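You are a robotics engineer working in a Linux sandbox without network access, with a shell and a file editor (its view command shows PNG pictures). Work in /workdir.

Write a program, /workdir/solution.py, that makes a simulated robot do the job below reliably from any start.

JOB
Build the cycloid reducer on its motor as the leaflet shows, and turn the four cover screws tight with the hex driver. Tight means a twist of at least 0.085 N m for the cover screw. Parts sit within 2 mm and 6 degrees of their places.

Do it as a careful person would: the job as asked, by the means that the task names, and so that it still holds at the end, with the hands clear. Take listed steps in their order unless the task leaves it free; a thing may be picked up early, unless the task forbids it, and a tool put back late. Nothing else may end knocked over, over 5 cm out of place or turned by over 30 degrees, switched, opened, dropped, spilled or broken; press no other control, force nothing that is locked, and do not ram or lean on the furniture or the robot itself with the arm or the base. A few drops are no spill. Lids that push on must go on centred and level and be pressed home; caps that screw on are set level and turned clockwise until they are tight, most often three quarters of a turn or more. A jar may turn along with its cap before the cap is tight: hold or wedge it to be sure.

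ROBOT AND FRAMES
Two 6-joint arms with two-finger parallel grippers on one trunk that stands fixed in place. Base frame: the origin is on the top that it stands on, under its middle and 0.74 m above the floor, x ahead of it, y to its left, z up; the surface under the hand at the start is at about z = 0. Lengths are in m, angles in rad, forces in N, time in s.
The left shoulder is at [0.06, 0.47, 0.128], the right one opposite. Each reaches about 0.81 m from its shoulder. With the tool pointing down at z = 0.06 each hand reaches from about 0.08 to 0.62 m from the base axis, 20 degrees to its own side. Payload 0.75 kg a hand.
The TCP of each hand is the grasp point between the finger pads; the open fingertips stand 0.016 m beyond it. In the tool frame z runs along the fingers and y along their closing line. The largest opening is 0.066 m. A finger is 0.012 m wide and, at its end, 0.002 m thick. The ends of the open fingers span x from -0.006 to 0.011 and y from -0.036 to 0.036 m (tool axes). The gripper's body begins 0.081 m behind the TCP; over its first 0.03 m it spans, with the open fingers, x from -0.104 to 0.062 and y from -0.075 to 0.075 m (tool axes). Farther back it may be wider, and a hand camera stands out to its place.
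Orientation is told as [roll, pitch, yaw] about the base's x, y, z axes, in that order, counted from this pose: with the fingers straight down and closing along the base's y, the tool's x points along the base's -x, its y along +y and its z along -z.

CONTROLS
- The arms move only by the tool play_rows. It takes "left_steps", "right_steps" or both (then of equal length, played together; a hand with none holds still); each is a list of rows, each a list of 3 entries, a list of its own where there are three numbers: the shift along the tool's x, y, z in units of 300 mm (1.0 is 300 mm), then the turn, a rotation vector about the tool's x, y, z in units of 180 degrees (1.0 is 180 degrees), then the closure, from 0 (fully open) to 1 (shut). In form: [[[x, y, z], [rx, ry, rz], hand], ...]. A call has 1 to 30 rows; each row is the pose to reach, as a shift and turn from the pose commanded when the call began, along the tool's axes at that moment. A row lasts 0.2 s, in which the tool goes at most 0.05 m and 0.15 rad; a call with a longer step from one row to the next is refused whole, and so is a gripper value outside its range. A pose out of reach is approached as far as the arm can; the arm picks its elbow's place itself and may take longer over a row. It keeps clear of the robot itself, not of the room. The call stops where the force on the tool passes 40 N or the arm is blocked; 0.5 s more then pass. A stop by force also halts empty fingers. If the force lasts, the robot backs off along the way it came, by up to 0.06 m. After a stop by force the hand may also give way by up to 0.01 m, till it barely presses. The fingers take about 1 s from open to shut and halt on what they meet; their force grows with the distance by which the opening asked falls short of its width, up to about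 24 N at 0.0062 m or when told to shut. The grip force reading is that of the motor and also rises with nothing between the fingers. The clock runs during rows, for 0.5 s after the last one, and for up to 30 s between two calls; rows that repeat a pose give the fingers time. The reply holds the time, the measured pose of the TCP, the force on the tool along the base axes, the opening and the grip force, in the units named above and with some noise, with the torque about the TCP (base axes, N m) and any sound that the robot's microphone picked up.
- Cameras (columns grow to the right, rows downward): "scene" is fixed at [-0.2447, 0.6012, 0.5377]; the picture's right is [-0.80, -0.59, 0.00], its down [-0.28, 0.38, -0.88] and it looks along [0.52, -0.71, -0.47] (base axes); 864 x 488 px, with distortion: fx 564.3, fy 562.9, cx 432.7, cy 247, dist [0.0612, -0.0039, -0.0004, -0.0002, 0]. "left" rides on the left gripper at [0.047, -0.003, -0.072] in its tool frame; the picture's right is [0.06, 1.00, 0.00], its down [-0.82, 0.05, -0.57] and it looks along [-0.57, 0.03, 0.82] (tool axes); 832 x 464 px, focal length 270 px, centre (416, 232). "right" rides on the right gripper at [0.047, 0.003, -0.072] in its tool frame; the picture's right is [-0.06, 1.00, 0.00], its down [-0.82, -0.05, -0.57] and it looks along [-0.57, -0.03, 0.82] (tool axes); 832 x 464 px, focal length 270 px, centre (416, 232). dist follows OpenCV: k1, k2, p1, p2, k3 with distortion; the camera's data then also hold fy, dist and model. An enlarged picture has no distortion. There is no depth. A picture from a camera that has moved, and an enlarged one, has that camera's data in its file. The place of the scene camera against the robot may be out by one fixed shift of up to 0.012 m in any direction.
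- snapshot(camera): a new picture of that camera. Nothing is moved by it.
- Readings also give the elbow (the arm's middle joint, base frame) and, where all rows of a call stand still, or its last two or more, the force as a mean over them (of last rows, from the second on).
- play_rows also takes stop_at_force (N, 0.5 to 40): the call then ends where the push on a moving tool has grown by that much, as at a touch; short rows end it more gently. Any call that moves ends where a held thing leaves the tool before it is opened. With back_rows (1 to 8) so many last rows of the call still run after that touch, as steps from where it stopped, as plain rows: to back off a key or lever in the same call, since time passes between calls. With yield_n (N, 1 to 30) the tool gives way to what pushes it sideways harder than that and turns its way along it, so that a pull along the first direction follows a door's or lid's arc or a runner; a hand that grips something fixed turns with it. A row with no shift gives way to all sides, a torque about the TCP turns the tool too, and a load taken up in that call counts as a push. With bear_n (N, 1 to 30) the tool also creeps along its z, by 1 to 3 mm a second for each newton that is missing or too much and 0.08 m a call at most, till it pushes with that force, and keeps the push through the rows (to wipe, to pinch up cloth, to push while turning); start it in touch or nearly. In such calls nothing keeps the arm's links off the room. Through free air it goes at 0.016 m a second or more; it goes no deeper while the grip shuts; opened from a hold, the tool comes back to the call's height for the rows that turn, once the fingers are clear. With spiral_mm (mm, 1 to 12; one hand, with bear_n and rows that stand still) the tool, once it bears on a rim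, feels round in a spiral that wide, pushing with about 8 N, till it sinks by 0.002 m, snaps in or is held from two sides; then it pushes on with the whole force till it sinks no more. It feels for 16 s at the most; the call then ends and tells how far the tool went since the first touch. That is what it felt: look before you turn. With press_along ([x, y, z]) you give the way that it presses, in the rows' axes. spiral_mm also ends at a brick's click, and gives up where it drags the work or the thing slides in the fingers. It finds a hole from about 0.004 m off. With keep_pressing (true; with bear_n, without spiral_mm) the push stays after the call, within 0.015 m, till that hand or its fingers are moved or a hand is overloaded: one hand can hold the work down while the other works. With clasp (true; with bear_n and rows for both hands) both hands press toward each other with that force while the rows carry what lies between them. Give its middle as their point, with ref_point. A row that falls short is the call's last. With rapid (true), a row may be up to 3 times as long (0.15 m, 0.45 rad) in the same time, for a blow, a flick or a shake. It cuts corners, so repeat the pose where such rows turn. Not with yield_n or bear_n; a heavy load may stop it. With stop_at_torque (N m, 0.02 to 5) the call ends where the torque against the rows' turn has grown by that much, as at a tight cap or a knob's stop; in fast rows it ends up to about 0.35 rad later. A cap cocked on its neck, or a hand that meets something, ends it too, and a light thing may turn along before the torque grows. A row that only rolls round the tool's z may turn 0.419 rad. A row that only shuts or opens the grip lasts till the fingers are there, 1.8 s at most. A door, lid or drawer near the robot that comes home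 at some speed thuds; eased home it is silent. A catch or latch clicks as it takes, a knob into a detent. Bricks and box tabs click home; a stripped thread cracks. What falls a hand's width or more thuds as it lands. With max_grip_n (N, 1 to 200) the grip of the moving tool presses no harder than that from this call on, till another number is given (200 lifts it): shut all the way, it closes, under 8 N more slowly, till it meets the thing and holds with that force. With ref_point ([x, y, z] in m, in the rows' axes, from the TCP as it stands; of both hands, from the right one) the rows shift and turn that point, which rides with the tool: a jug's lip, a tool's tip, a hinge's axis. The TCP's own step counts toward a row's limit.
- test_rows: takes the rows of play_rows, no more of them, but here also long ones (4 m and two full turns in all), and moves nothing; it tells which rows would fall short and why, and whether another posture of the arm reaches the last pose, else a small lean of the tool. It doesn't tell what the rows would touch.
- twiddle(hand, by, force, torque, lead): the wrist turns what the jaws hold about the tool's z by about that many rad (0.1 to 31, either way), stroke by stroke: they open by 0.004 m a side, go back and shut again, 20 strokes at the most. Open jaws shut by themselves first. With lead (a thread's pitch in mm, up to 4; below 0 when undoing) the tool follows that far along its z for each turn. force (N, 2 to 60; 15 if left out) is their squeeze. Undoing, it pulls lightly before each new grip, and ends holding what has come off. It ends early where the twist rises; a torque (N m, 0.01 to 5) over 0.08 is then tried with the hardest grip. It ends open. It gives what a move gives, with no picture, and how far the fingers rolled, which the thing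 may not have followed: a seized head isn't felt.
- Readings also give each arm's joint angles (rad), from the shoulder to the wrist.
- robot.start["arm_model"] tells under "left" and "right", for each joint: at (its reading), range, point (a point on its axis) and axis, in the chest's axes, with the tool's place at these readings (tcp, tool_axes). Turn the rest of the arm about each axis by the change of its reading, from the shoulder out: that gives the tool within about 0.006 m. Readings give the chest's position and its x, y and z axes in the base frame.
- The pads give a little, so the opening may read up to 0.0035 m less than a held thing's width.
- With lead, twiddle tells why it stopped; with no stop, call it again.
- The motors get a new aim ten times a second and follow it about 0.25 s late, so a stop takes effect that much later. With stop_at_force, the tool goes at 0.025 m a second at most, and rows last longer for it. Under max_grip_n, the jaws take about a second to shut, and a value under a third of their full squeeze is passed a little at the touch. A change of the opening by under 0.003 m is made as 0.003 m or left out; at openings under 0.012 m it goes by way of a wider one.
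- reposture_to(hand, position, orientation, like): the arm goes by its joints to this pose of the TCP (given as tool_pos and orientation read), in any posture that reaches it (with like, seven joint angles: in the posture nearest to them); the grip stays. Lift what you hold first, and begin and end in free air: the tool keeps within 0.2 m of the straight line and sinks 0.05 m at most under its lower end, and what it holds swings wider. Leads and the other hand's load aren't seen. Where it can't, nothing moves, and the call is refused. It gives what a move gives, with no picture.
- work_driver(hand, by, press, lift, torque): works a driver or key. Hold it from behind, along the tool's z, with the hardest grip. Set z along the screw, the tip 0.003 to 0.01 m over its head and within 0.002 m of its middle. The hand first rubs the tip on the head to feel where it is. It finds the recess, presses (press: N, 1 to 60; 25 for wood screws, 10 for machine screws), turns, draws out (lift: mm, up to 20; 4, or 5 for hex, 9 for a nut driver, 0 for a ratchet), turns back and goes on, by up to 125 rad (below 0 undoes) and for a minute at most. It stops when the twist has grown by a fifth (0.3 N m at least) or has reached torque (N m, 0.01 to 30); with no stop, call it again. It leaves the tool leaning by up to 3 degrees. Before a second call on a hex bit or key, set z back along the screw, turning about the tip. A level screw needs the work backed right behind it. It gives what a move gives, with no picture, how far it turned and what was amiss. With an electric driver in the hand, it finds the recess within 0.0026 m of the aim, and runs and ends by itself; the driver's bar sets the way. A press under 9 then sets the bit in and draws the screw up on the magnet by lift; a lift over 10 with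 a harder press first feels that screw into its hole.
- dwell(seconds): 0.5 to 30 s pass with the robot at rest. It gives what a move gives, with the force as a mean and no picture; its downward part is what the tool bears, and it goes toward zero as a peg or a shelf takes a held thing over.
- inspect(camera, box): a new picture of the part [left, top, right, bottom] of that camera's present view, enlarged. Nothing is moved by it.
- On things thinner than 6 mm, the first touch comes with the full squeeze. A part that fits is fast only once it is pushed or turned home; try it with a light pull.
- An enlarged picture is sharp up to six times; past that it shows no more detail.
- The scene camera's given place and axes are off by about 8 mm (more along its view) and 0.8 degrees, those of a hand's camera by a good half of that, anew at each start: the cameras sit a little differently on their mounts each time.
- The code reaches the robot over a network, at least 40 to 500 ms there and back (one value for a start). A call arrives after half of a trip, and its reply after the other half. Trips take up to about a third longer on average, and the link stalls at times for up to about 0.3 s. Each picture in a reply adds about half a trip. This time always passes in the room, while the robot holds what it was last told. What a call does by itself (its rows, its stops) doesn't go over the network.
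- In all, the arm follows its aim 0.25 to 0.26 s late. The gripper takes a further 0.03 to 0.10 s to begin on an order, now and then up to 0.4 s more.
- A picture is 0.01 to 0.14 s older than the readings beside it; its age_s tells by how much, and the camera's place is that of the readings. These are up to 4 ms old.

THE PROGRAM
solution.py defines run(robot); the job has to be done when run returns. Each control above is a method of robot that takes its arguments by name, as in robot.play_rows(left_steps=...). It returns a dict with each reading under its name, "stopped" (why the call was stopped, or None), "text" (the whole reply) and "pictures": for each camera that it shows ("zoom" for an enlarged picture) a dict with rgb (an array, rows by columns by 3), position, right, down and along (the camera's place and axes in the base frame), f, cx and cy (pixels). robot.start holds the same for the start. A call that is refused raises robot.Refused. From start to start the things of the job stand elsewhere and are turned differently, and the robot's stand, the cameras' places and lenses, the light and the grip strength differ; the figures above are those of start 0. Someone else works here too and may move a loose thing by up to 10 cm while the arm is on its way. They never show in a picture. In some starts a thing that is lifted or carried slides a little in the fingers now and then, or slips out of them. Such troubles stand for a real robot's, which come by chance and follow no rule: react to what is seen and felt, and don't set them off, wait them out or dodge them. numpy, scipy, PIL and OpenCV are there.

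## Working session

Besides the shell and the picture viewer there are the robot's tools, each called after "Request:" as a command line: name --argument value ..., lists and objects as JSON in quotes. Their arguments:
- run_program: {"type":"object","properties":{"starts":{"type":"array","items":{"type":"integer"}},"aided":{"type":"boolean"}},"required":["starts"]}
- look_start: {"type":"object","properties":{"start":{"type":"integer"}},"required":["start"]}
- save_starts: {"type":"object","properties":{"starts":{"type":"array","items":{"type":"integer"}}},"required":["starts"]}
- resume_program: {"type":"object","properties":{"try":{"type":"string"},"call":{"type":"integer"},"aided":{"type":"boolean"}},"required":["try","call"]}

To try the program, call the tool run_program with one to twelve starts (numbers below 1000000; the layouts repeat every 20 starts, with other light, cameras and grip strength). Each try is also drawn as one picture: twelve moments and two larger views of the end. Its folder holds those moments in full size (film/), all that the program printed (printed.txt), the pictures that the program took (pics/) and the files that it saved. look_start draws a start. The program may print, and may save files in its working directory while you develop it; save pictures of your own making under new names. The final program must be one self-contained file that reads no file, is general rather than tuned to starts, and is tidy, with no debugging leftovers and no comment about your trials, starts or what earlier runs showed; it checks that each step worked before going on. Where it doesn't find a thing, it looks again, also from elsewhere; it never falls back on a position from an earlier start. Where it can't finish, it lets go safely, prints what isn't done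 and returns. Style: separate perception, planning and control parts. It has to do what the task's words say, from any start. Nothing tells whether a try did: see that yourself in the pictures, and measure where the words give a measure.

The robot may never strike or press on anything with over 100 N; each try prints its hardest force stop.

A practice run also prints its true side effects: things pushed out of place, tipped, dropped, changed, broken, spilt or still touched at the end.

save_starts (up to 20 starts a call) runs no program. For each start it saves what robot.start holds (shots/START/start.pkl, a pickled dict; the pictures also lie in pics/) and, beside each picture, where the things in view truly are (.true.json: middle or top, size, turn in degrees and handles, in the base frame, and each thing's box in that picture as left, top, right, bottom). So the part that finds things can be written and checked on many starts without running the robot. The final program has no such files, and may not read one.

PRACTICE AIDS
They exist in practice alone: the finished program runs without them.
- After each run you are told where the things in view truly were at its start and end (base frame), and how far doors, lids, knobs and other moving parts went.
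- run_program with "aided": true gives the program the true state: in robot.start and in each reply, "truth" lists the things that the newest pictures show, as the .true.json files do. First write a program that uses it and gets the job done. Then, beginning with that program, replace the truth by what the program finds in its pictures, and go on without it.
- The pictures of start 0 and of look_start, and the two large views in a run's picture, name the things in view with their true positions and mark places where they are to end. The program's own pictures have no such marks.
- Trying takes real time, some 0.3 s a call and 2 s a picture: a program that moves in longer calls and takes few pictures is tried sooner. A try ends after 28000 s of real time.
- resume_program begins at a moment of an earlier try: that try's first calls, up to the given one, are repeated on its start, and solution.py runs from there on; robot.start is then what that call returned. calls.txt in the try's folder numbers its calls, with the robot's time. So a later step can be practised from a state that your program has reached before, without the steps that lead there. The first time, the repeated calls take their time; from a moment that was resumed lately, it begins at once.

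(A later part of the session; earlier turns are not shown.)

```bash
cd /workdir && python3 montage.py v/m.png 2 0.9 runs/078_start181/{a,c}.png && cat src/d_chain.py src/d_chain2.py
```

```text
# ======================================================================================
# Planning: the arm's chain of joints
# ======================================================================================


class Chain:
    """Base, shoulder, elbow, forearm roll, wrist pitch and spin, signed as they are read."""

    UPPER, FORE, HAND, BEND = 0.30585, 0.30, 0.1997, 0.196
    LOW = np.array([-3.054, -1.815, 0.035, -3.054, -1.833, -3.054])
    HIGH = np.array([3.054, 1.222, 3.107, 3.054, 2.199, 3.054])
    GIVE = np.array([0, 10.9, 10.5, 40.6, 14.9, 0]) * 1e-3
    FRICTION = np.array([2.4, 3.3, 6.7, 3.1, 3.4, 2.7]) * 1e-3
    LOAD_FRICTION = np.array([0, 0.56, 0.07, 0.2, 0.2, 0])

    def __init__(self, side):
        self.outward = 1 if side == "left" else -1
        self.shoulder = np.array([0.06, 0.47 * self.outward, 0.128])
        self.signs = np.array([-self.outward, 1, 1, -self.outward, 1, -self.outward])
        self.swivel, self.offsets, self.tip = 0.0, np.zeros(6), np.zeros(6)

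    def frames(self, angles):
        """The hand's pose, and a point on each joint's axis with the direction of that axis."""
        q = np.asarray(angles) * self.signs
        base = rot_z(q[0])
        fore = base @ rot_y(q[1] + q[2])
        rolled = fore @ rot_z(q[3])
        hand = rolled @ rot_y(q[4]) @ rot_z(q[5])
        elbow = self.shoulder + self.UPPER * (base @ rot_y(q[1] + self.BEND))[:, 2]
        wrist = elbow + self.FORE * fore[:, 2]
        points = np.array([self.shoulder, self.shoulder, elbow, wrist, wrist, wrist])
        axes = np.array([UP, base[:, 1], base[:, 1], fore[:, 2], rolled[:, 1], hand[:, 2]]) * self.signs[:, None]
        return pose(wrist + self.HAND * hand[:, 2], hand), points, axes

    def hand(self, angles):
        return self.frames(angles)[0]

    def lags(self, angles, press=0.0, point=(0, 0, 0)):
        """By what angles the soft joints trail their command through load, and through friction,
        while this point of the hand presses straight down with a force (N)."""
        hand, points, axes = self.frames(angles)
        levers = hand[:3, 3] - points + 1.89 * (points[3] - points) - press / 2.3 * (apply(hand, point) - points)
        levers[:2] += 1.82 * (points[2] - points[:2])
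        sag = self.GIVE * np.cross(axes, levers)[:, 2]
        return sag, self.FRICTION + self.LOAD_FRICTION * np.abs(sag)

    def command(self, angles, senses=0.0, press=0.0, point=(0, 0, 0)):
        """The pose to command so that the joints come to these angles, moving in these senses (-1 to 1)."""
        sag, drag = self.lags(angles, press, point)
        return self.hand(angles + sag + senses * drag)

    def backlash(self, angles):
        """How far up or down friction can hold the hand off its command."""
        hand, points, axes = self.frames(angles)
        return np.abs(np.cross(axes, hand[:3, 3] - points)[:, 2]) @ self.lags(angles)[1]

    def angles(self, hand):
        """The joint angles for a pose of the hand, elbow up; None beyond the arm's length."""
        wrist = hand[:3, 3] - self.HAND * hand[:3, 2] - self.shoulder
        bend = (wrist @ wrist - self.UPPER ** 2 - self.FORE ** 2) / (2 * self.UPPER * self.FORE)
        if abs(bend) >= 1:
            return None
        bend, base = math.acos(bend), heading(wrist)
        lean = math.atan2(math.hypot(*wrist[:2]), wrist[2])
        lean -= math.atan2(self.FORE * math.sin(bend), self.UPPER + self.FORE * math.cos(bend))
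        rest = (rot_z(base) @ rot_y(lean + bend)).T @ hand[:3, :3]
        return self.signs * [base, lean - self.BEND, bend + self.BEND, math.atan2(rest[1, 2], rest[0, 2]),
                             math.acos(min(1.0, rest[2, 2])), math.atan2(rest[2, 1], -rest[2, 0])]

    def true_frames(self, angles):
        """The frames as they really are at these readings: the arm is off by a swivel about the trunk,
        by an offset in each joint and by a twist at the fingertips."""
        hand, points, axes = self.frames(angles + self.offsets)
        swivel = rot_z(self.swivel)
        return pose(rotation=swivel) @ hand @ twist_pose(self.tip), points @ swivel.T, axes @ swivel.T

    def true_hand(self, angles):
        return self.true_frames(angles)[0]

    def reach(self, hand):
        """The readings at which the fingers really have this pose; None where they can't."""
        angles = self.angles(pose(rotation=rot_z(-self.swivel)) @ hand @ inverse(twist_pose(self.tip)))
        return None if angles is None else angles - self.offsets


class Calibration:
    """Finds both arms' errors, and the motor's place, from the views that they had of it."""

    ARM_SPREAD = np.r_[np.array([1.5, 1.0, 1.0, 1.0, 3.0, 3.0, 3.0]) * DEG, [0.7 * MM] * 3, [0.25 * DEG] * 3]
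    VIEW_SPREAD = np.r_[[0.25 * MM] * 3, [0.1 * DEG] * 3]

    def __init__(self, chains):
        self.chains, self.sightings, self.motor = chains, [], None
        for chain in chains:
            chain.swivel, chain.offsets, chain.tip = 0.0, np.zeros(6), np.zeros(6)

    def count(self, chain):
        return sum(sighting[0] is chain for sighting in self.sightings)

    def add(self, chain, angles, fit):
        """Takes in a fit of the motor that was made with the arm at these angles."""
        if self.motor is None:
            self.motor = pose([*fit.pose[:2, 3], PLATE_HEIGHT], rot_z(heading(fit.pose[:3, 0])))
        spread = np.linalg.inv(fit.information + np.eye(6)) + np.diag(self.VIEW_SPREAD ** 2)
        self.sightings.append((chain, angles, inverse(chain.true_hand(angles)) @ fit.pose, np.linalg.inv(spread)))
        for width in (1e4, 100, 30, 12):
            self.refine(width)

    def refine(self, width):
        """One step of least squares, in which views that miss by much more than width count for little."""
        stiffness = np.r_[np.tile(self.ARM_SPREAD ** -2.0, 2), 1, 1, 1]
        values = np.concatenate([np.r_[c.swivel, c.offsets, c.tip] for c in self.chains] + [np.zeros(3)])
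        matrix, pull = np.diag(stiffness), stiffness * values
        turn = self.motor[:3, :3]
        for chain, angles, in_hand, information in self.sightings:
            hand, points, axes = chain.true_frames(angles)
            seen = hand @ in_hand
            miss = pose_twist(inverse(self.motor) @ seen)
            points, axes = np.vstack([0 * UP, points, [hand[:3, 3]] * 3]), np.vstack([UP, axes, hand[:3, :3].T])
            turns = np.hstack([np.cross(axes, seen[:3, 3] - points) @ turn, axes @ turn])
            shifts = np.hstack([hand[:3, :3].T @ turn, np.zeros((3, 3))])
            rows, first = np.zeros((29, 6)), 13 * self.chains.index(chain)
            rows[first:first + 13] = np.vstack([turns[:7], shifts, turns[7:]])
            rows[26:] = -np.eye(6)[[0, 1, 5]]
            weighted = rows @ information / (1 + miss @ information @ miss / width)
            matrix += weighted @ rows.T
            pull += weighted @ miss
        values -= np.linalg.solve(matrix, pull)
        for chain, errors in zip(self.chains, values[:26].reshape(2, 13)):
            chain.swivel, chain.offsets, chain.tip = errors[0], errors[1:7], errors[7:]
        self.motor = self.motor @ pose([*values[26:28], 0], rot_z(values[28]))
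```

View /workdir/v/m.png

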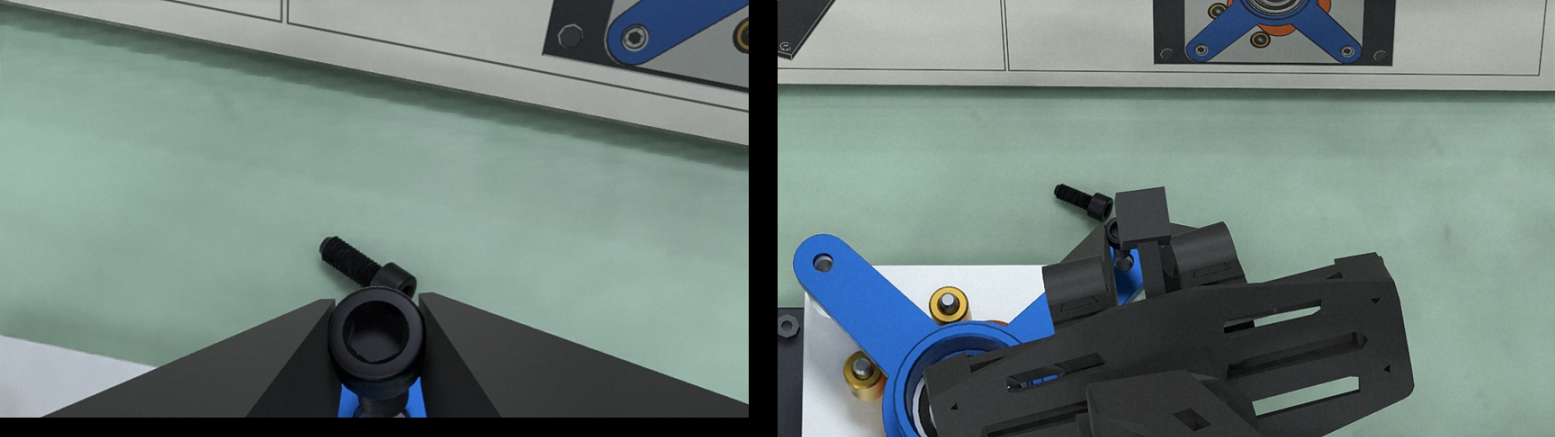

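```bash
cd /workdir && wc -l src/*.py
```

```text
   120 src/a_math.py
   259 src/b_vision.py
   165 src/c1_parts.py
   162 src/c2_spot.py
   180 src/c3_fit.py
    85 src/d_chain.py
    48 src/d_chain2.py
   128 src/e1_plan.py
   142 src/e2_scene.py
   238 src/e3_grasp.py
    52 src/e4_drive.py
   195 src/f_arm.py
   161 src/g_cell.py
   185 src/h_fit.py
   246 src/i_drive.py
   108 src/z_run.py
  2474 total
```

```bash
cd /workdir && cat src/a_math.py src/b_vision.py src/c1_parts.py
```

```text
import collections
import contextlib
import functools
import math

import cv2
import numpy as np
from scipy.ndimage import gaussian_filter, gaussian_filter1d
from scipy.optimize import minimize
from scipy.spatial.transform import Rotation
from scipy.stats import theilslopes

# ======================================================================================
# Geometry.  A pose is a 4 x 4 matrix; lengths are in m and angles in rad.
# ======================================================================================

MM = 0.001
DEG = math.pi / 180
UP = np.array([0.0, 0.0, 1.0])
FINGERS_DOWN = np.diag([-1.0, 1.0, -1.0])
PAD = np.array([3.0, 0, 14.0]) * MM
HANDLE_PAD = np.array([2.0, 0, 4.0]) * MM
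YAWS = np.arange(24) * 15 * DEG


def rot(vector):
    return cv2.Rodrigues(np.asarray(vector, float))[0]


def rot_vector(matrix):
    return Rotation.from_matrix(matrix).as_rotvec()


def rot_y(angle):
    c, s = math.cos(angle), math.sin(angle)
    return np.array([[c, 0, s], [0, 1, 0], [-s, 0, c]])


def rot_z(angle):
    c, s = math.cos(angle), math.sin(angle)
    return np.array([[c, -s, 0], [s, c, 0], [0, 0, 1]])


def pose(position=(0, 0, 0), rotation=None):
    matrix = np.eye(4)
    matrix[:3, 3] = position
    if rotation is not None:
        matrix[:3, :3] = rotation
    return matrix


def inverse(matrix):
    return pose(-matrix[:3, :3].T @ matrix[:3, 3], matrix[:3, :3].T)


def apply(matrix, points):
    return np.asarray(points, float) @ matrix[:3, :3].T + matrix[:3, 3]


def shifted(matrix, shift):
    return pose(matrix[:3, 3] + shift, matrix[:3, :3])


def turned(matrix, centre, turn):
    """The pose turned about a point by a rotation vector."""
    return pose(centre - rot(turn) @ centre, rot(turn)) @ matrix


def twist_pose(twist):
    return pose(twist[:3], rot(twist[3:]))


def pose_twist(matrix):
    return np.r_[matrix[:3, 3], rot_vector(matrix[:3, :3])]


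def difference(goal, start):
    """Shift and turn from one pose to another, along the axes of the frame they are given in."""
    return np.r_[goal[:3, 3] - start[:3, 3], rot_vector(goal[:3, :3] @ start[:3, :3].T)]


def between(start, goal, share):
    step = difference(goal, start) * share
    return pose(start[:3, 3] + step[:3], rot(step[3:]) @ start[:3, :3])


def norm(vector):
    return float(np.linalg.norm(vector))


def unit(vector):
    return np.asarray(vector, float) / max(norm(vector), 1e-12)


def wrap(angle, period=2 * math.pi):
    return (angle + period / 2) % period - period / 2


def heading(vector):
    return math.atan2(vector[1], vector[0])


def level(angle):
    return np.array([math.cos(angle), math.sin(angle), 0.0])


def angle_between(a, b):
    return math.atan2(norm(np.cross(a, b)), float(np.dot(a, b)))


def turn_onto(a, b):
    """The smallest rotation that takes direction a to direction b."""
    return rot(unit(np.cross(a, b)) * angle_between(a, b))


def hand_rotation(yaw, pitch=0.0):
    """Fingers down, leaning by pitch about their closing line, then turned by yaw."""
    return rot_z(yaw) @ rot_y(pitch) @ FINGERS_DOWN


# ======================================================================================
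# Perception: pictures, edge models and their fit
# ======================================================================================


class View:
    """One picture, with the pose of its camera (x right, y down, z along the view)."""

    def __init__(self, picture):
        self.rgb = picture["rgb"]
        self.height, self.width = self.rgb.shape[:2]
        self.f = float(picture["f"])
        self.middle = np.array([picture["cx"], picture["cy"]], float)
        left, _, right = np.linalg.svd(np.column_stack([picture[k] for k in ("right", "down", "along")]))
        self.camera = pose(picture["position"], left @ right)
        self.blocked = np.zeros((self.height, self.width), np.uint8)
        self._blurred = {}

    def pixels(self, in_camera):
        return self.middle + self.f * in_camera[..., :2] / np.maximum(in_camera[..., 2:], 1e-4)

    def project(self, points):
        return self.pixels(apply(inverse(self.camera), points))

    def ray(self, pixels):
        flat = (np.asarray(pixels, float) - self.middle) / self.f
        return np.concatenate([flat, np.ones_like(flat[..., :1])], -1) @ self.camera[:3, :3].T

    def on_level(self, pixels, height):
        """Where the rays through pixels meet the level plane at this height."""
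        ray, eye = self.ray(pixels), self.camera[:3, 3]
        return eye + ray * (height - eye[2]) / np.minimum(ray[..., 2:], -1e-3)

    def shows(self, pixels, margin=3):
        x, y = np.atleast_2d(pixels).T
        inside = (x > margin) & (x < self.width - margin) & (y > margin) & (y < self.height - margin)
        inside[inside] = self.blocked[y[inside].astype(int), x[inside].astype(int)] == 0
        return inside

    def block(self, pixels, grow=0):
        """Leaves the convex hull of these pixels out of all fits."""
        hull = cv2.convexHull(np.clip(pixels, -2e4, 2e4).astype(np.int32))
        cv2.fillConvexPoly(self.blocked, hull, 1)
        if grow >= 1:
            cv2.polylines(self.blocked, [hull], True, 1, int(2 * grow))

    def colours(self):
        return colour_masks(self)

    def blurred(self, sigma):
        key = round(2 * math.log2(sigma))
        if key not in self._blurred:
            tone = np.sqrt(self.rgb.astype(np.float32) + 12) * 22
            self._blurred[key] = cv2.GaussianBlur(tone, (0, 0), 2 ** (key / 2))
        return self._blurred[key]

    def sample(self, pixels, sigma=0.7):
        at = (pixels - 0.5).astype(np.float32)
        return cv2.remap(self.blurred(sigma), at[..., 0], at[..., 1], cv2.INTER_LINEAR, borderMode=cv2.BORDER_REPLICATE)


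class Shape:
    """The edges of a thing in its own frame, and upright cylinders that may hide them.  Given in mm.

    Its edges are true within rough.  Of a black thing only the outline shows.
    """

    def __init__(self, spacing=1.0, rough=0.3, black=False):
        self.spacing, self.rough, self.black = spacing, rough, black
        self.points, self.tangents = np.zeros((0, 3)), np.zeros((0, 3))
        self.walls, self.solids = [], []

    def path(self, corners):
        corners = np.asarray(corners, float)
        run = np.r_[0, np.cumsum(np.linalg.norm(np.diff(corners, axis=0), axis=1))]
        count = max(2, round(run[-1] / self.spacing))
        at = (np.arange(count) + 0.5) * run[-1] / count
        points, ahead, behind = (np.column_stack([np.interp(at + step, run, c) for c in corners.T])
                                 for step in (0, 0.2, -0.2))
        self.points = np.vstack([self.points, points * MM])
        self.tangents = np.vstack([self.tangents, (ahead - behind) / 0.4])
        return self

    def ring(self, radius, z, at=(0, 0), arc=(0, 2 * math.pi)):
        angles = np.linspace(*arc, 121)
        return self.path(np.column_stack([at[0] + radius * np.cos(angles), at[1] + radius * np.sin(angles),
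                                          np.full(121, z)]))

    def solid(self, radius, low, high, at=(0, 0)):
        self.solids.append(np.array([*at, radius, low, high]) * MM)
        return self

    def cylinder(self, radius, low, high, at=(0, 0)):
        self.walls.append(np.array([*at, radius, low, high]) * MM)
        return self.solid(radius, low, high, at)

    def add(self, other, placement):
        """Takes in another shape that stands upright at this pose."""
        self.points = np.vstack([self.points, apply(placement, other.points)])
        self.tangents = np.vstack([self.tangents, other.tangents @ placement[:3, :3].T])
        for mine, theirs in ((self.walls, other.walls), (self.solids, other.solids)):
            for x, y, radius, low, high in theirs:
                foot = apply(placement, [x, y, low])
                mine.append(np.array([foot[0], foot[1], radius, foot[2], foot[2] + high - low]))
        return self

    def hides(self, points, eye):
        """For each point, whether a solid lies between it and the eye (one for all, or one for each)."""
        if not self.solids or not len(points):
            return np.zeros(len(points), bool)
        x, y, radius, low, high = np.array(self.solids).T[:, :, None]
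        slack = 0.1 * MM
        way = eye - points
        rise = np.where(np.abs(way[:, 2]) < 1e-9, 1e-9, way[:, 2])
        a, b = (low + slack - points[:, 2]) / rise, (high - slack - points[:, 2]) / rise
        enter, leave = np.maximum(np.minimum(a, b), 0), np.minimum(np.maximum(a, b), 1)
        dx, dy = points[:, 0] - x, points[:, 1] - y
        nearest = -(dx * way[:, 0] + dy * way[:, 1]) / (way[:, 0] ** 2 + way[:, 1] ** 2 + 1e-12)
        nearest = np.minimum(np.maximum(nearest, enter), leave)
        gap = np.hypot(dx + nearest * way[:, 0], dy + nearest * way[:, 1])
        return ((leave > enter) & (gap < radius - slack)).any(0)

    def edges(self, eye):
        """Points and tangents of the edges and outlines that an eye at this place can see."""
        points, tangents = [self.points], [self.tangents]
        for x, y, radius, low, high in self.walls:
            way = eye[:2] - (x, y)
            if norm(way) > 1.5 * radius:
                heights = np.arange(low + 0.7 * MM, high - 0.4 * MM, self.spacing * MM)
                for side in (-1, 1):
                    rim = (x, y, 0) + radius * level(heading(way) + side * math.acos(radius / norm(way)))
                    points.append(rim + heights[:, None] * UP)
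                    tangents.append(np.tile(UP, (len(heights), 1)))
        points, tangents = np.vstack(points), np.vstack(tangents)
        seen = ~self.hides(points, eye)
        if self.black:
            seen &= ~self.hides(points, 2 * points - eye)
        return points[seen], tangents[seen]


def visible_edges(view, shape, placement):
    """The shape's edge points that the view shows, with their pixels and normals."""
    local = inverse(view.camera) @ placement
    points, tangents = shape.edges(inverse(local)[:3, 3])
    pixels = view.pixels(apply(local, points))
    seen = view.shows(pixels) & (apply(local, points)[:, 2] > 0.02)
    points, pixels = points[seen], pixels[seen]
    along = view.pixels(apply(local, points + 0.1 * MM * tangents[seen])) - pixels
    along /= np.linalg.norm(along, axis=1, keepdims=True) + 1e-12
    return points, pixels, along[:, ::-1] * (-1, 1)


def nearest_edges(view, pixels, normals, reach):
    """For each pixel, how far along its normal the likeliest edge lies (nan where there is none)."""
    step = max(0.7, reach / 5)
    offsets = np.arange(-7, 8) * step
    line = pixels[:, None] + offsets[:, None] * normals[:, None]
    along = (normals[:, ::-1] * (-1.5, 1.5))[:, None]
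    profile = sum(view.sample(line + k * along, step) for k in (-1, 0, 1)) / 3
    slope = np.linalg.norm(profile[:, 2:] - profile[:, :-2], axis=2)
    before, here, after = slope[:, :-2], slope[:, 1:-1], slope[:, 2:]
    offsets = offsets[2:-2]
    peak = (here >= before) & (here > after) & (here > 5)
    merit = peak * np.sqrt(here) * np.exp(-(offsets / reach) ** 2)
    pick = np.arange(len(pixels)), merit.argmax(1)
    fine = 0.5 * (before[pick] - after[pick]) / np.minimum(before[pick] - 2 * here[pick] + after[pick], -1e-6)
    return np.where(merit[pick] > 0, offsets[pick[1]] + step * fine, np.nan)


class Fit:
    """A fitted pose, the share of its edges that were found, and the information in it (own frame)."""

    def __init__(self, placement, share=0.0, count=0, information=None):
        self.pose, self.share, self.count = placement, share, count
        self.information = np.zeros((6, 6)) if information is None else information


def fit_edges(views, shape, start, spread, reaches=(2.0, 1.4, 1.0, 0.7, 0.5, 0.35, 0.3), frame=None):
    """Moves the shape from start till its edges lie on those in the views.

    spread tells how far it may shift along, and turn about, the axes of a frame (by default those of the base);
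    reaches are the distances (mm) over which the edges are sought, round by round.
    """
    placement, local = start, inverse(pose(start[:3, 3]) if frame is None else frame) @ start
    turn = local[:3, :3]
    scaled = np.block([[turn, np.cross(local[:3, 3], turn.T).T], [0 * turn, turn]]) / np.array(spread)[:, None]
    stiffness = scaled.T @ scaled
    for reach in reaches:
        rows, gaps, noises, count = [], [], [], 0
        for view in views:
            points, pixels, normals = visible_edges(view, shape, placement)
            if not len(points):
                continue
            local = inverse(view.camera) @ placement
            in_camera = apply(local, points)
            per_mm = view.f * MM / np.median(in_camera[:, 2])
            found = nearest_edges(view, pixels, normals, max(reach * per_mm, 1.6))
            slant = -(normals * in_camera[:, :2]).sum(1) / in_camera[:, 2]
            pull = (np.column_stack([normals, slant]) * view.f / in_camera[:, 2:]) @ local[:3, :3]
            keep = ~np.isnan(found)
            rows.append(np.hstack([pull, np.cross(points, pull)])[keep])
            gaps.append(found[keep])
            noises.append(np.full(keep.sum(), max(reach * per_mm / 3.5, 0.45)))
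            count += len(points)
        if sum(map(len, gaps)) < 10:
            return Fit(placement)
        noise = np.concatenate(noises)
        rows, gaps = np.vstack(rows) / noise[:, None], np.concatenate(gaps) / noise
        strayed, step = pose_twist(inverse(start) @ placement), np.zeros(6)
        for width in (3.0, 2.0, 1.5, 1.0, 1.0, 1.0):
            weight = 0.15 / (1 + ((gaps - rows @ step) / width) ** 2)
            information = rows.T @ (rows * weight[:, None])
            step = np.linalg.solve(information + stiffness, rows.T @ (weight * gaps) - stiffness @ strayed)
        placement = placement @ twist_pose(step)
    return Fit(placement, float((np.abs(gaps - rows @ step) < 1.6).sum() / count), count, information)


def search_edges(view, shape, guesses, reach, grain, keep, level):
    """The best few poses among the guesses, each slid across the view by up to reach."""
    eye = view.camera[:3, 3]
    depth = apply(inverse(view.camera), guesses[0][:3, 3])[2]
    shrink = max(1.0, grain * view.f / depth)
    size = round(view.width / shrink), round(view.height / shrink)
    small = cv2.resize(view.blurred(0.7), size, interpolation=cv2.INTER_AREA)
    gx, gy = (cv2.Sobel(small, cv2.CV_32F, *order) / 4 for order in ((1, 0), (0, 1)))
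    free = cv2.resize(view.blocked, size, interpolation=cv2.INTER_NEAREST) == 0
    slope = np.sqrt((gx * gx + gy * gy).sum(2))
    strength = slope / (slope + 12) * free
    doubled = np.arctan2(2 * (gx * gy).sum(2), (gx * gx - gy * gy).sum(2))
    span = max(1, round(reach * view.f / depth / shrink))
    maps = [np.pad(cv2.GaussianBlur(strength * np.cos(doubled - k * math.pi / 4), (0, 0), 0.7), span)
            for k in range(8)]
    results = []
    for guess in guesses:
        _, pixels, normals = visible_edges(view, shape, guess)
        stride = max(1, len(pixels) // 400)
        cells = (pixels[::stride] * size / (view.width, view.height)).astype(int)
        kinds = np.round(np.arctan2(normals[::stride, 1], normals[::stride, 0]) / (math.pi / 8)).astype(int) % 8
        score = np.zeros((2 * span + 1, 2 * span + 1), np.float32)
        for (x, y), kind in zip(cells, kinds):
            score += maps[kind][y:y + 2 * span + 1, x:x + 2 * span + 1]
        for _ in range(2):
            y, x = np.unravel_index(score.argmax(), score.shape)
            old = view.project(guess[:3, 3])
            new = old + (np.array([x, y]) - span) * shrink
            place = view.on_level(new, guess[2, 3]) if level else eye + unit(view.ray(new)) * norm(guess[:3, 3] - eye)
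            results.append((score[y, x] / (len(cells) + 20), pose(place, guess[:3, :3])))
            score[max(0, y - 2):y + 3, max(0, x - 2):x + 3] = -np.inf
    return [placement for _, placement in sorted(results, key=lambda item: -item[0])[:keep]]


def locate(view, shape, guesses, reach, spread, grain=1.0 * MM, keep=3, frame=None, level=False):
    """Searches round the guesses, at their height if level is set, and returns the best fit."""
    starts = search_edges(view, shape, guesses, reach, grain, keep, level)
    reaches = np.geomspace(2.5 * grain / MM, shape.rough, 8)
    return max((fit_edges([view], shape, start, spread, reaches, frame) for start in starts), key=lambda fit: fit.share)


# ======================================================================================
# Perception: the parts of the kit.  The motor's frame lies on its plate, x toward the first pin.
# ======================================================================================

PLATE_HEIGHT = 0.060
PINS = [44 * level(k * 2 * math.pi / 7)[:2] for k in range(7)]
POSTS = [np.array([52.0 * a, 52.0 * b]) for a, b in ((1, 1), (-1, 1), (-1, -1), (1, -1))]


def motor_shape():
    shape = Shape(1.3).cylinder(3, 16, 26).ring(3, 26).ring(2, 27).solid(4, 0, 16)
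    for turn in range(4):
        shape.path(np.array([[62.75, -44, 0], [62.75, 44, 0]]) @ rot_z(turn * math.pi / 2))
    for at in PINS:
        shape.ring(3, 0, at).cylinder(3, 0, 20, at).ring(3, 20, at).ring(2, 21, at).solid(2, 19, 21, at)
    for at in POSTS:
        shape.cylinder(9, 0, 25.6, at).solid(6.25, 25, 28, at)
        shape.ring(9, 25.6, at).ring(6.25, 28, at).ring(4.1, 29, at).ring(3.1, 28, at)
    return shape


def roller_shape():
    return Shape(0.6).cylinder(7, 0.8, 15.2).ring(7, 0.8).ring(7, 15.2).ring(6.2, 16).ring(4, 16).ring(3.2, 15.2)


def cam_shape():
    """x points from the cam's middle away from its bore."""
    shape = Shape(0.6).cylinder(12, 0.3, 16.7).ring(12, 0.3).ring(11.9, 17)
    return shape.ring(5.55, 17, (-3, 0), (-2.37, 2.37)).path([[-7, -3.7, 17], [-7, 3.7, 17]])


def disc_shape():
    """x points at a lobe."""
    turn = np.linspace(0, 2 * math.pi, 241)
    middle, outward = (44 * np.exp(1j * turn) + k * 3 * np.exp(7j * turn) for k in (1, 7))
    rim = middle - 7.5 * outward / np.abs(outward)
    shape = Shape(1.2).cylinder(16, 7.6, 15.9).ring(16, 15.9).ring(12.2, 15.9).solid(33.4, 0, 7.6)
    for height in (0, 7.6):
        shape.path(np.column_stack([rim.real, rim.imag, np.full(len(rim), height)]))
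    for way in (level(k * math.pi / 3)[:2] for k in range(6)):
        shape.ring(6.55, 7.6, 24.5 * way).solid(10.4, 0, 7.6, 29 * way)
    return shape


def flange_shape():
    """x points at a pin."""
    shape = Shape(1.0).solid(29.7, 16.5, 21.3).ring(29.7, 16.5).ring(29.7, 21.3)
    shape.cylinder(12.45, 21.3, 49).ring(12.45, 49).ring(11.45, 50).ring(4.3, 50)
    for k in range(6):
        at = 24.5 * level(k * math.pi / 3)[:2]
        shape.cylinder(3, 0.5, 16.5, at).ring(3, 0.6, at)
    return shape


def bearing_shape():
    return Shape(1.0).cylinder(21, 0.5, 11.4).ring(21, 11.4).ring(18.6, 12).ring(14.75, 12).ring(12.7, 11.6)


def cover_shape():
    """The arms lie on the diagonals, as the posts do."""
    shape = Shape(1.5).cylinder(25, 6.7, 19.8).ring(25, 19.9).ring(22.15, 20)
    for at in POSTS:
        way = heading(at)
        shape.ring(3.4, 6.7, at).ring(10.3, 6.7, at, (way - 1.5, way + 1.5))
        for share in np.linspace(0.4, 1, 6):
            shape.solid(10.2, 0, 6.7, share * at)
        for side in (-1, 1):
            shape.path(np.array([[30, side * 12.25, 6.7], [73, side * 10.3, 6.7]]) @ rot_z(-way))
    return shape


def screw_shape():
    """z runs from the tip to the head."""
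    shape = Shape(0.4, 0.8, True).cylinder(2.72, 1, 16).solid(2.35, 0, 1).ring(2.35, 0)
    return shape.cylinder(4.85, 16, 21.5).solid(4.6, 21, 21.6).ring(4.85, 16).ring(4.6, 21.6)


def head_shape():
    """What shows of a screw in its hole."""
    return Shape(0.4).cylinder(4.9, 16.2, 21.4).ring(4.9, 21.4).ring(3.28, 22).ring(4.9, 16.2)


def socket_shape():
    """The floor and the scalloped mouth of a screw's socket; x points at a corner."""
    floor = [2.98 * level(k * math.pi / 3) + 18.8 * UP for k in range(7)]
    mouth = [(2.98, 2.58)[k % 2] * level(k * math.pi / 6) + (21.45, 21.1)[k % 2] * UP for k in range(13)]
    return Shape(0.2).path(floor).path(mouth)


def held_screw_shape():
    """What shows of a screw from as near as the fingers hold it."""
    return head_shape().cylinder(2.75, 0.5, 16).ring(2.75, 0.5)


HEXAGON = np.array([level(k * math.pi / 3) for k in range(7)])
HANDLE_RINGS = np.array([radius * HEXAGON + height * UP
                         for radius, height in ((6.9, 52.4), (9.0, 61.1), (15.3, 67.7), (15.3, 122.6), (11.0, 126))])


def driver_shape():
    """z runs from the tip to the handle, x through a corner of the handle and of the bit."""
    shape = Shape(1.0).solid(13.1, 67.5, 122).solid(8.1, 61, 125.6).solid(5.6, 52.4, 61).solid(2.3, 1, 52.4)
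    for ring in HANDLE_RINGS[[0, 2, 3, 4]]:
        shape.path(ring)
    for k in range(6):
        shape.path(HANDLE_RINGS[:-1, k]).path([2.8 * HEXAGON[k] + height * UP for height in (0.8, 51)])
    return shape.add(Shape(0.2).path(2.8 * HEXAGON), pose())


def slab(low, high, radius, half=(0, 0), at=(0, 0), turn=0.0):
    """An upright block with rounded corners, from mm: its middle as a pose, its half sizes and its rounding."""
    return pose(np.array([*at, (low + high) / 2]) * MM, rot_z(turn)), np.array([*half, (high - low) / 2]) * MM, radius * MM


def slab_points(slabs):
    """Points on the lower and upper rims of these slabs."""
    rim = np.array([level(k * math.pi / 6) for k in range(12)]).round(9)
    return np.vstack([apply(middle, rim * radius + np.sign(rim) * half * (share, share, 0) + end * half * UP)
                      for middle, half, radius in slabs for end in (-1, 1)
                      for share in ((1, 0.75, 0.5) if half[0] else (1,))])


class Kind:
    """What is known of one kind of part; lengths are given in mm and angles in degrees.

    period is the turn after which it looks the same (0 for a round thing).  The fingers take it where it is
    width across: a standing one with their tips at floor, a lying one at hold.  tilts are those at which it rests.
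    """

    def __init__(self, name, count, shape, slabs, period, width, floor, hold=0, tilts=(0,)):
        self.name, self.count, self.shape, self.slabs, self.period = name, count, shape, slabs, period * DEG
        self.width, self.floor, self.hold, self.tilts = width * MM, floor * MM, hold * MM, np.array(tilts) * DEG
        self.points = slab_points(slabs)
        self.height = self.points[:, 2].max()
        self.middle = self.height / 2 * UP
        self.size = np.linalg.norm(self.points - self.middle, axis=1).max()
        self.grain = 0.6 * MM if self.size < 0.025 else 1.2 * MM

    def shape_at(self, placement):
        """What shows of it in this pose: a screw stands on its tip only in a hole."""
        return head_shape() if self is SCREW and placement[2, 2] > 0.9 else self.shape

    def resting(self, place, yaw, tilt):
        """Its pose with its middle over a place on a level surface."""
        rotation = rot_z(yaw) @ rot_y(tilt)
        lowest = (self.points @ rotation.T)[:, 2].min()
        return pose(place - (rotation @ self.middle) * (1, 1, 0) - lowest * UP, rotation)

    def turns(self):
        """The turns about its axis that make no difference."""
        return [pose(rotation=rot_z(turn)) for turn in np.arange(0, 6.2, self.period or 15 * DEG)]


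ROLLER = Kind("roller", 7, roller_shape(), [slab(0, 16, 7)], 0, 14, 4.5, 11, (0, 90))
CAM = Kind("cam", 1, cam_shape(), [slab(0, 17, 12)], 360, 24, 6, 12)
DISC = Kind("disc", 1, disc_shape(), [slab(0, 7.6, 39.5), slab(0, 16.6, 16)], 60, 32, 9.6)
FLANGE = Kind("flange", 1, flange_shape(), [slab(0, 21.3, 30), slab(0, 50, 12.5)], 60, 25, 31, 40)
BEARING = Kind("bearing", 1, bearing_shape(), [slab(0, 12, 21)], 0, 42, 3)
COVER = Kind("cover", 1, cover_shape(), [slab(0, 6.8, 11.5, (72.5, 0), turn=k * math.pi / 4) for k in (1, 3)]
             + [slab(0, 6.8, 27.5), slab(0, 20, 25)], 90, 50, 9.5)
SCREW = Kind("screw", 4, screw_shape(), [slab(0.5, 16, 3), slab(16, 22, 5)], 0, 10, 16.8, 18.4, (81.5, 180))
DRIVER = Kind("driver", 1, driver_shape(), [slab(0, 55, 3), slab(52, 66, 9), slab(66, 126, 15.4)], 60, 26.7, 76, 86)
PARTS = [ROLLER, CAM, DISC, FLANGE, BEARING, COVER, SCREW]
```

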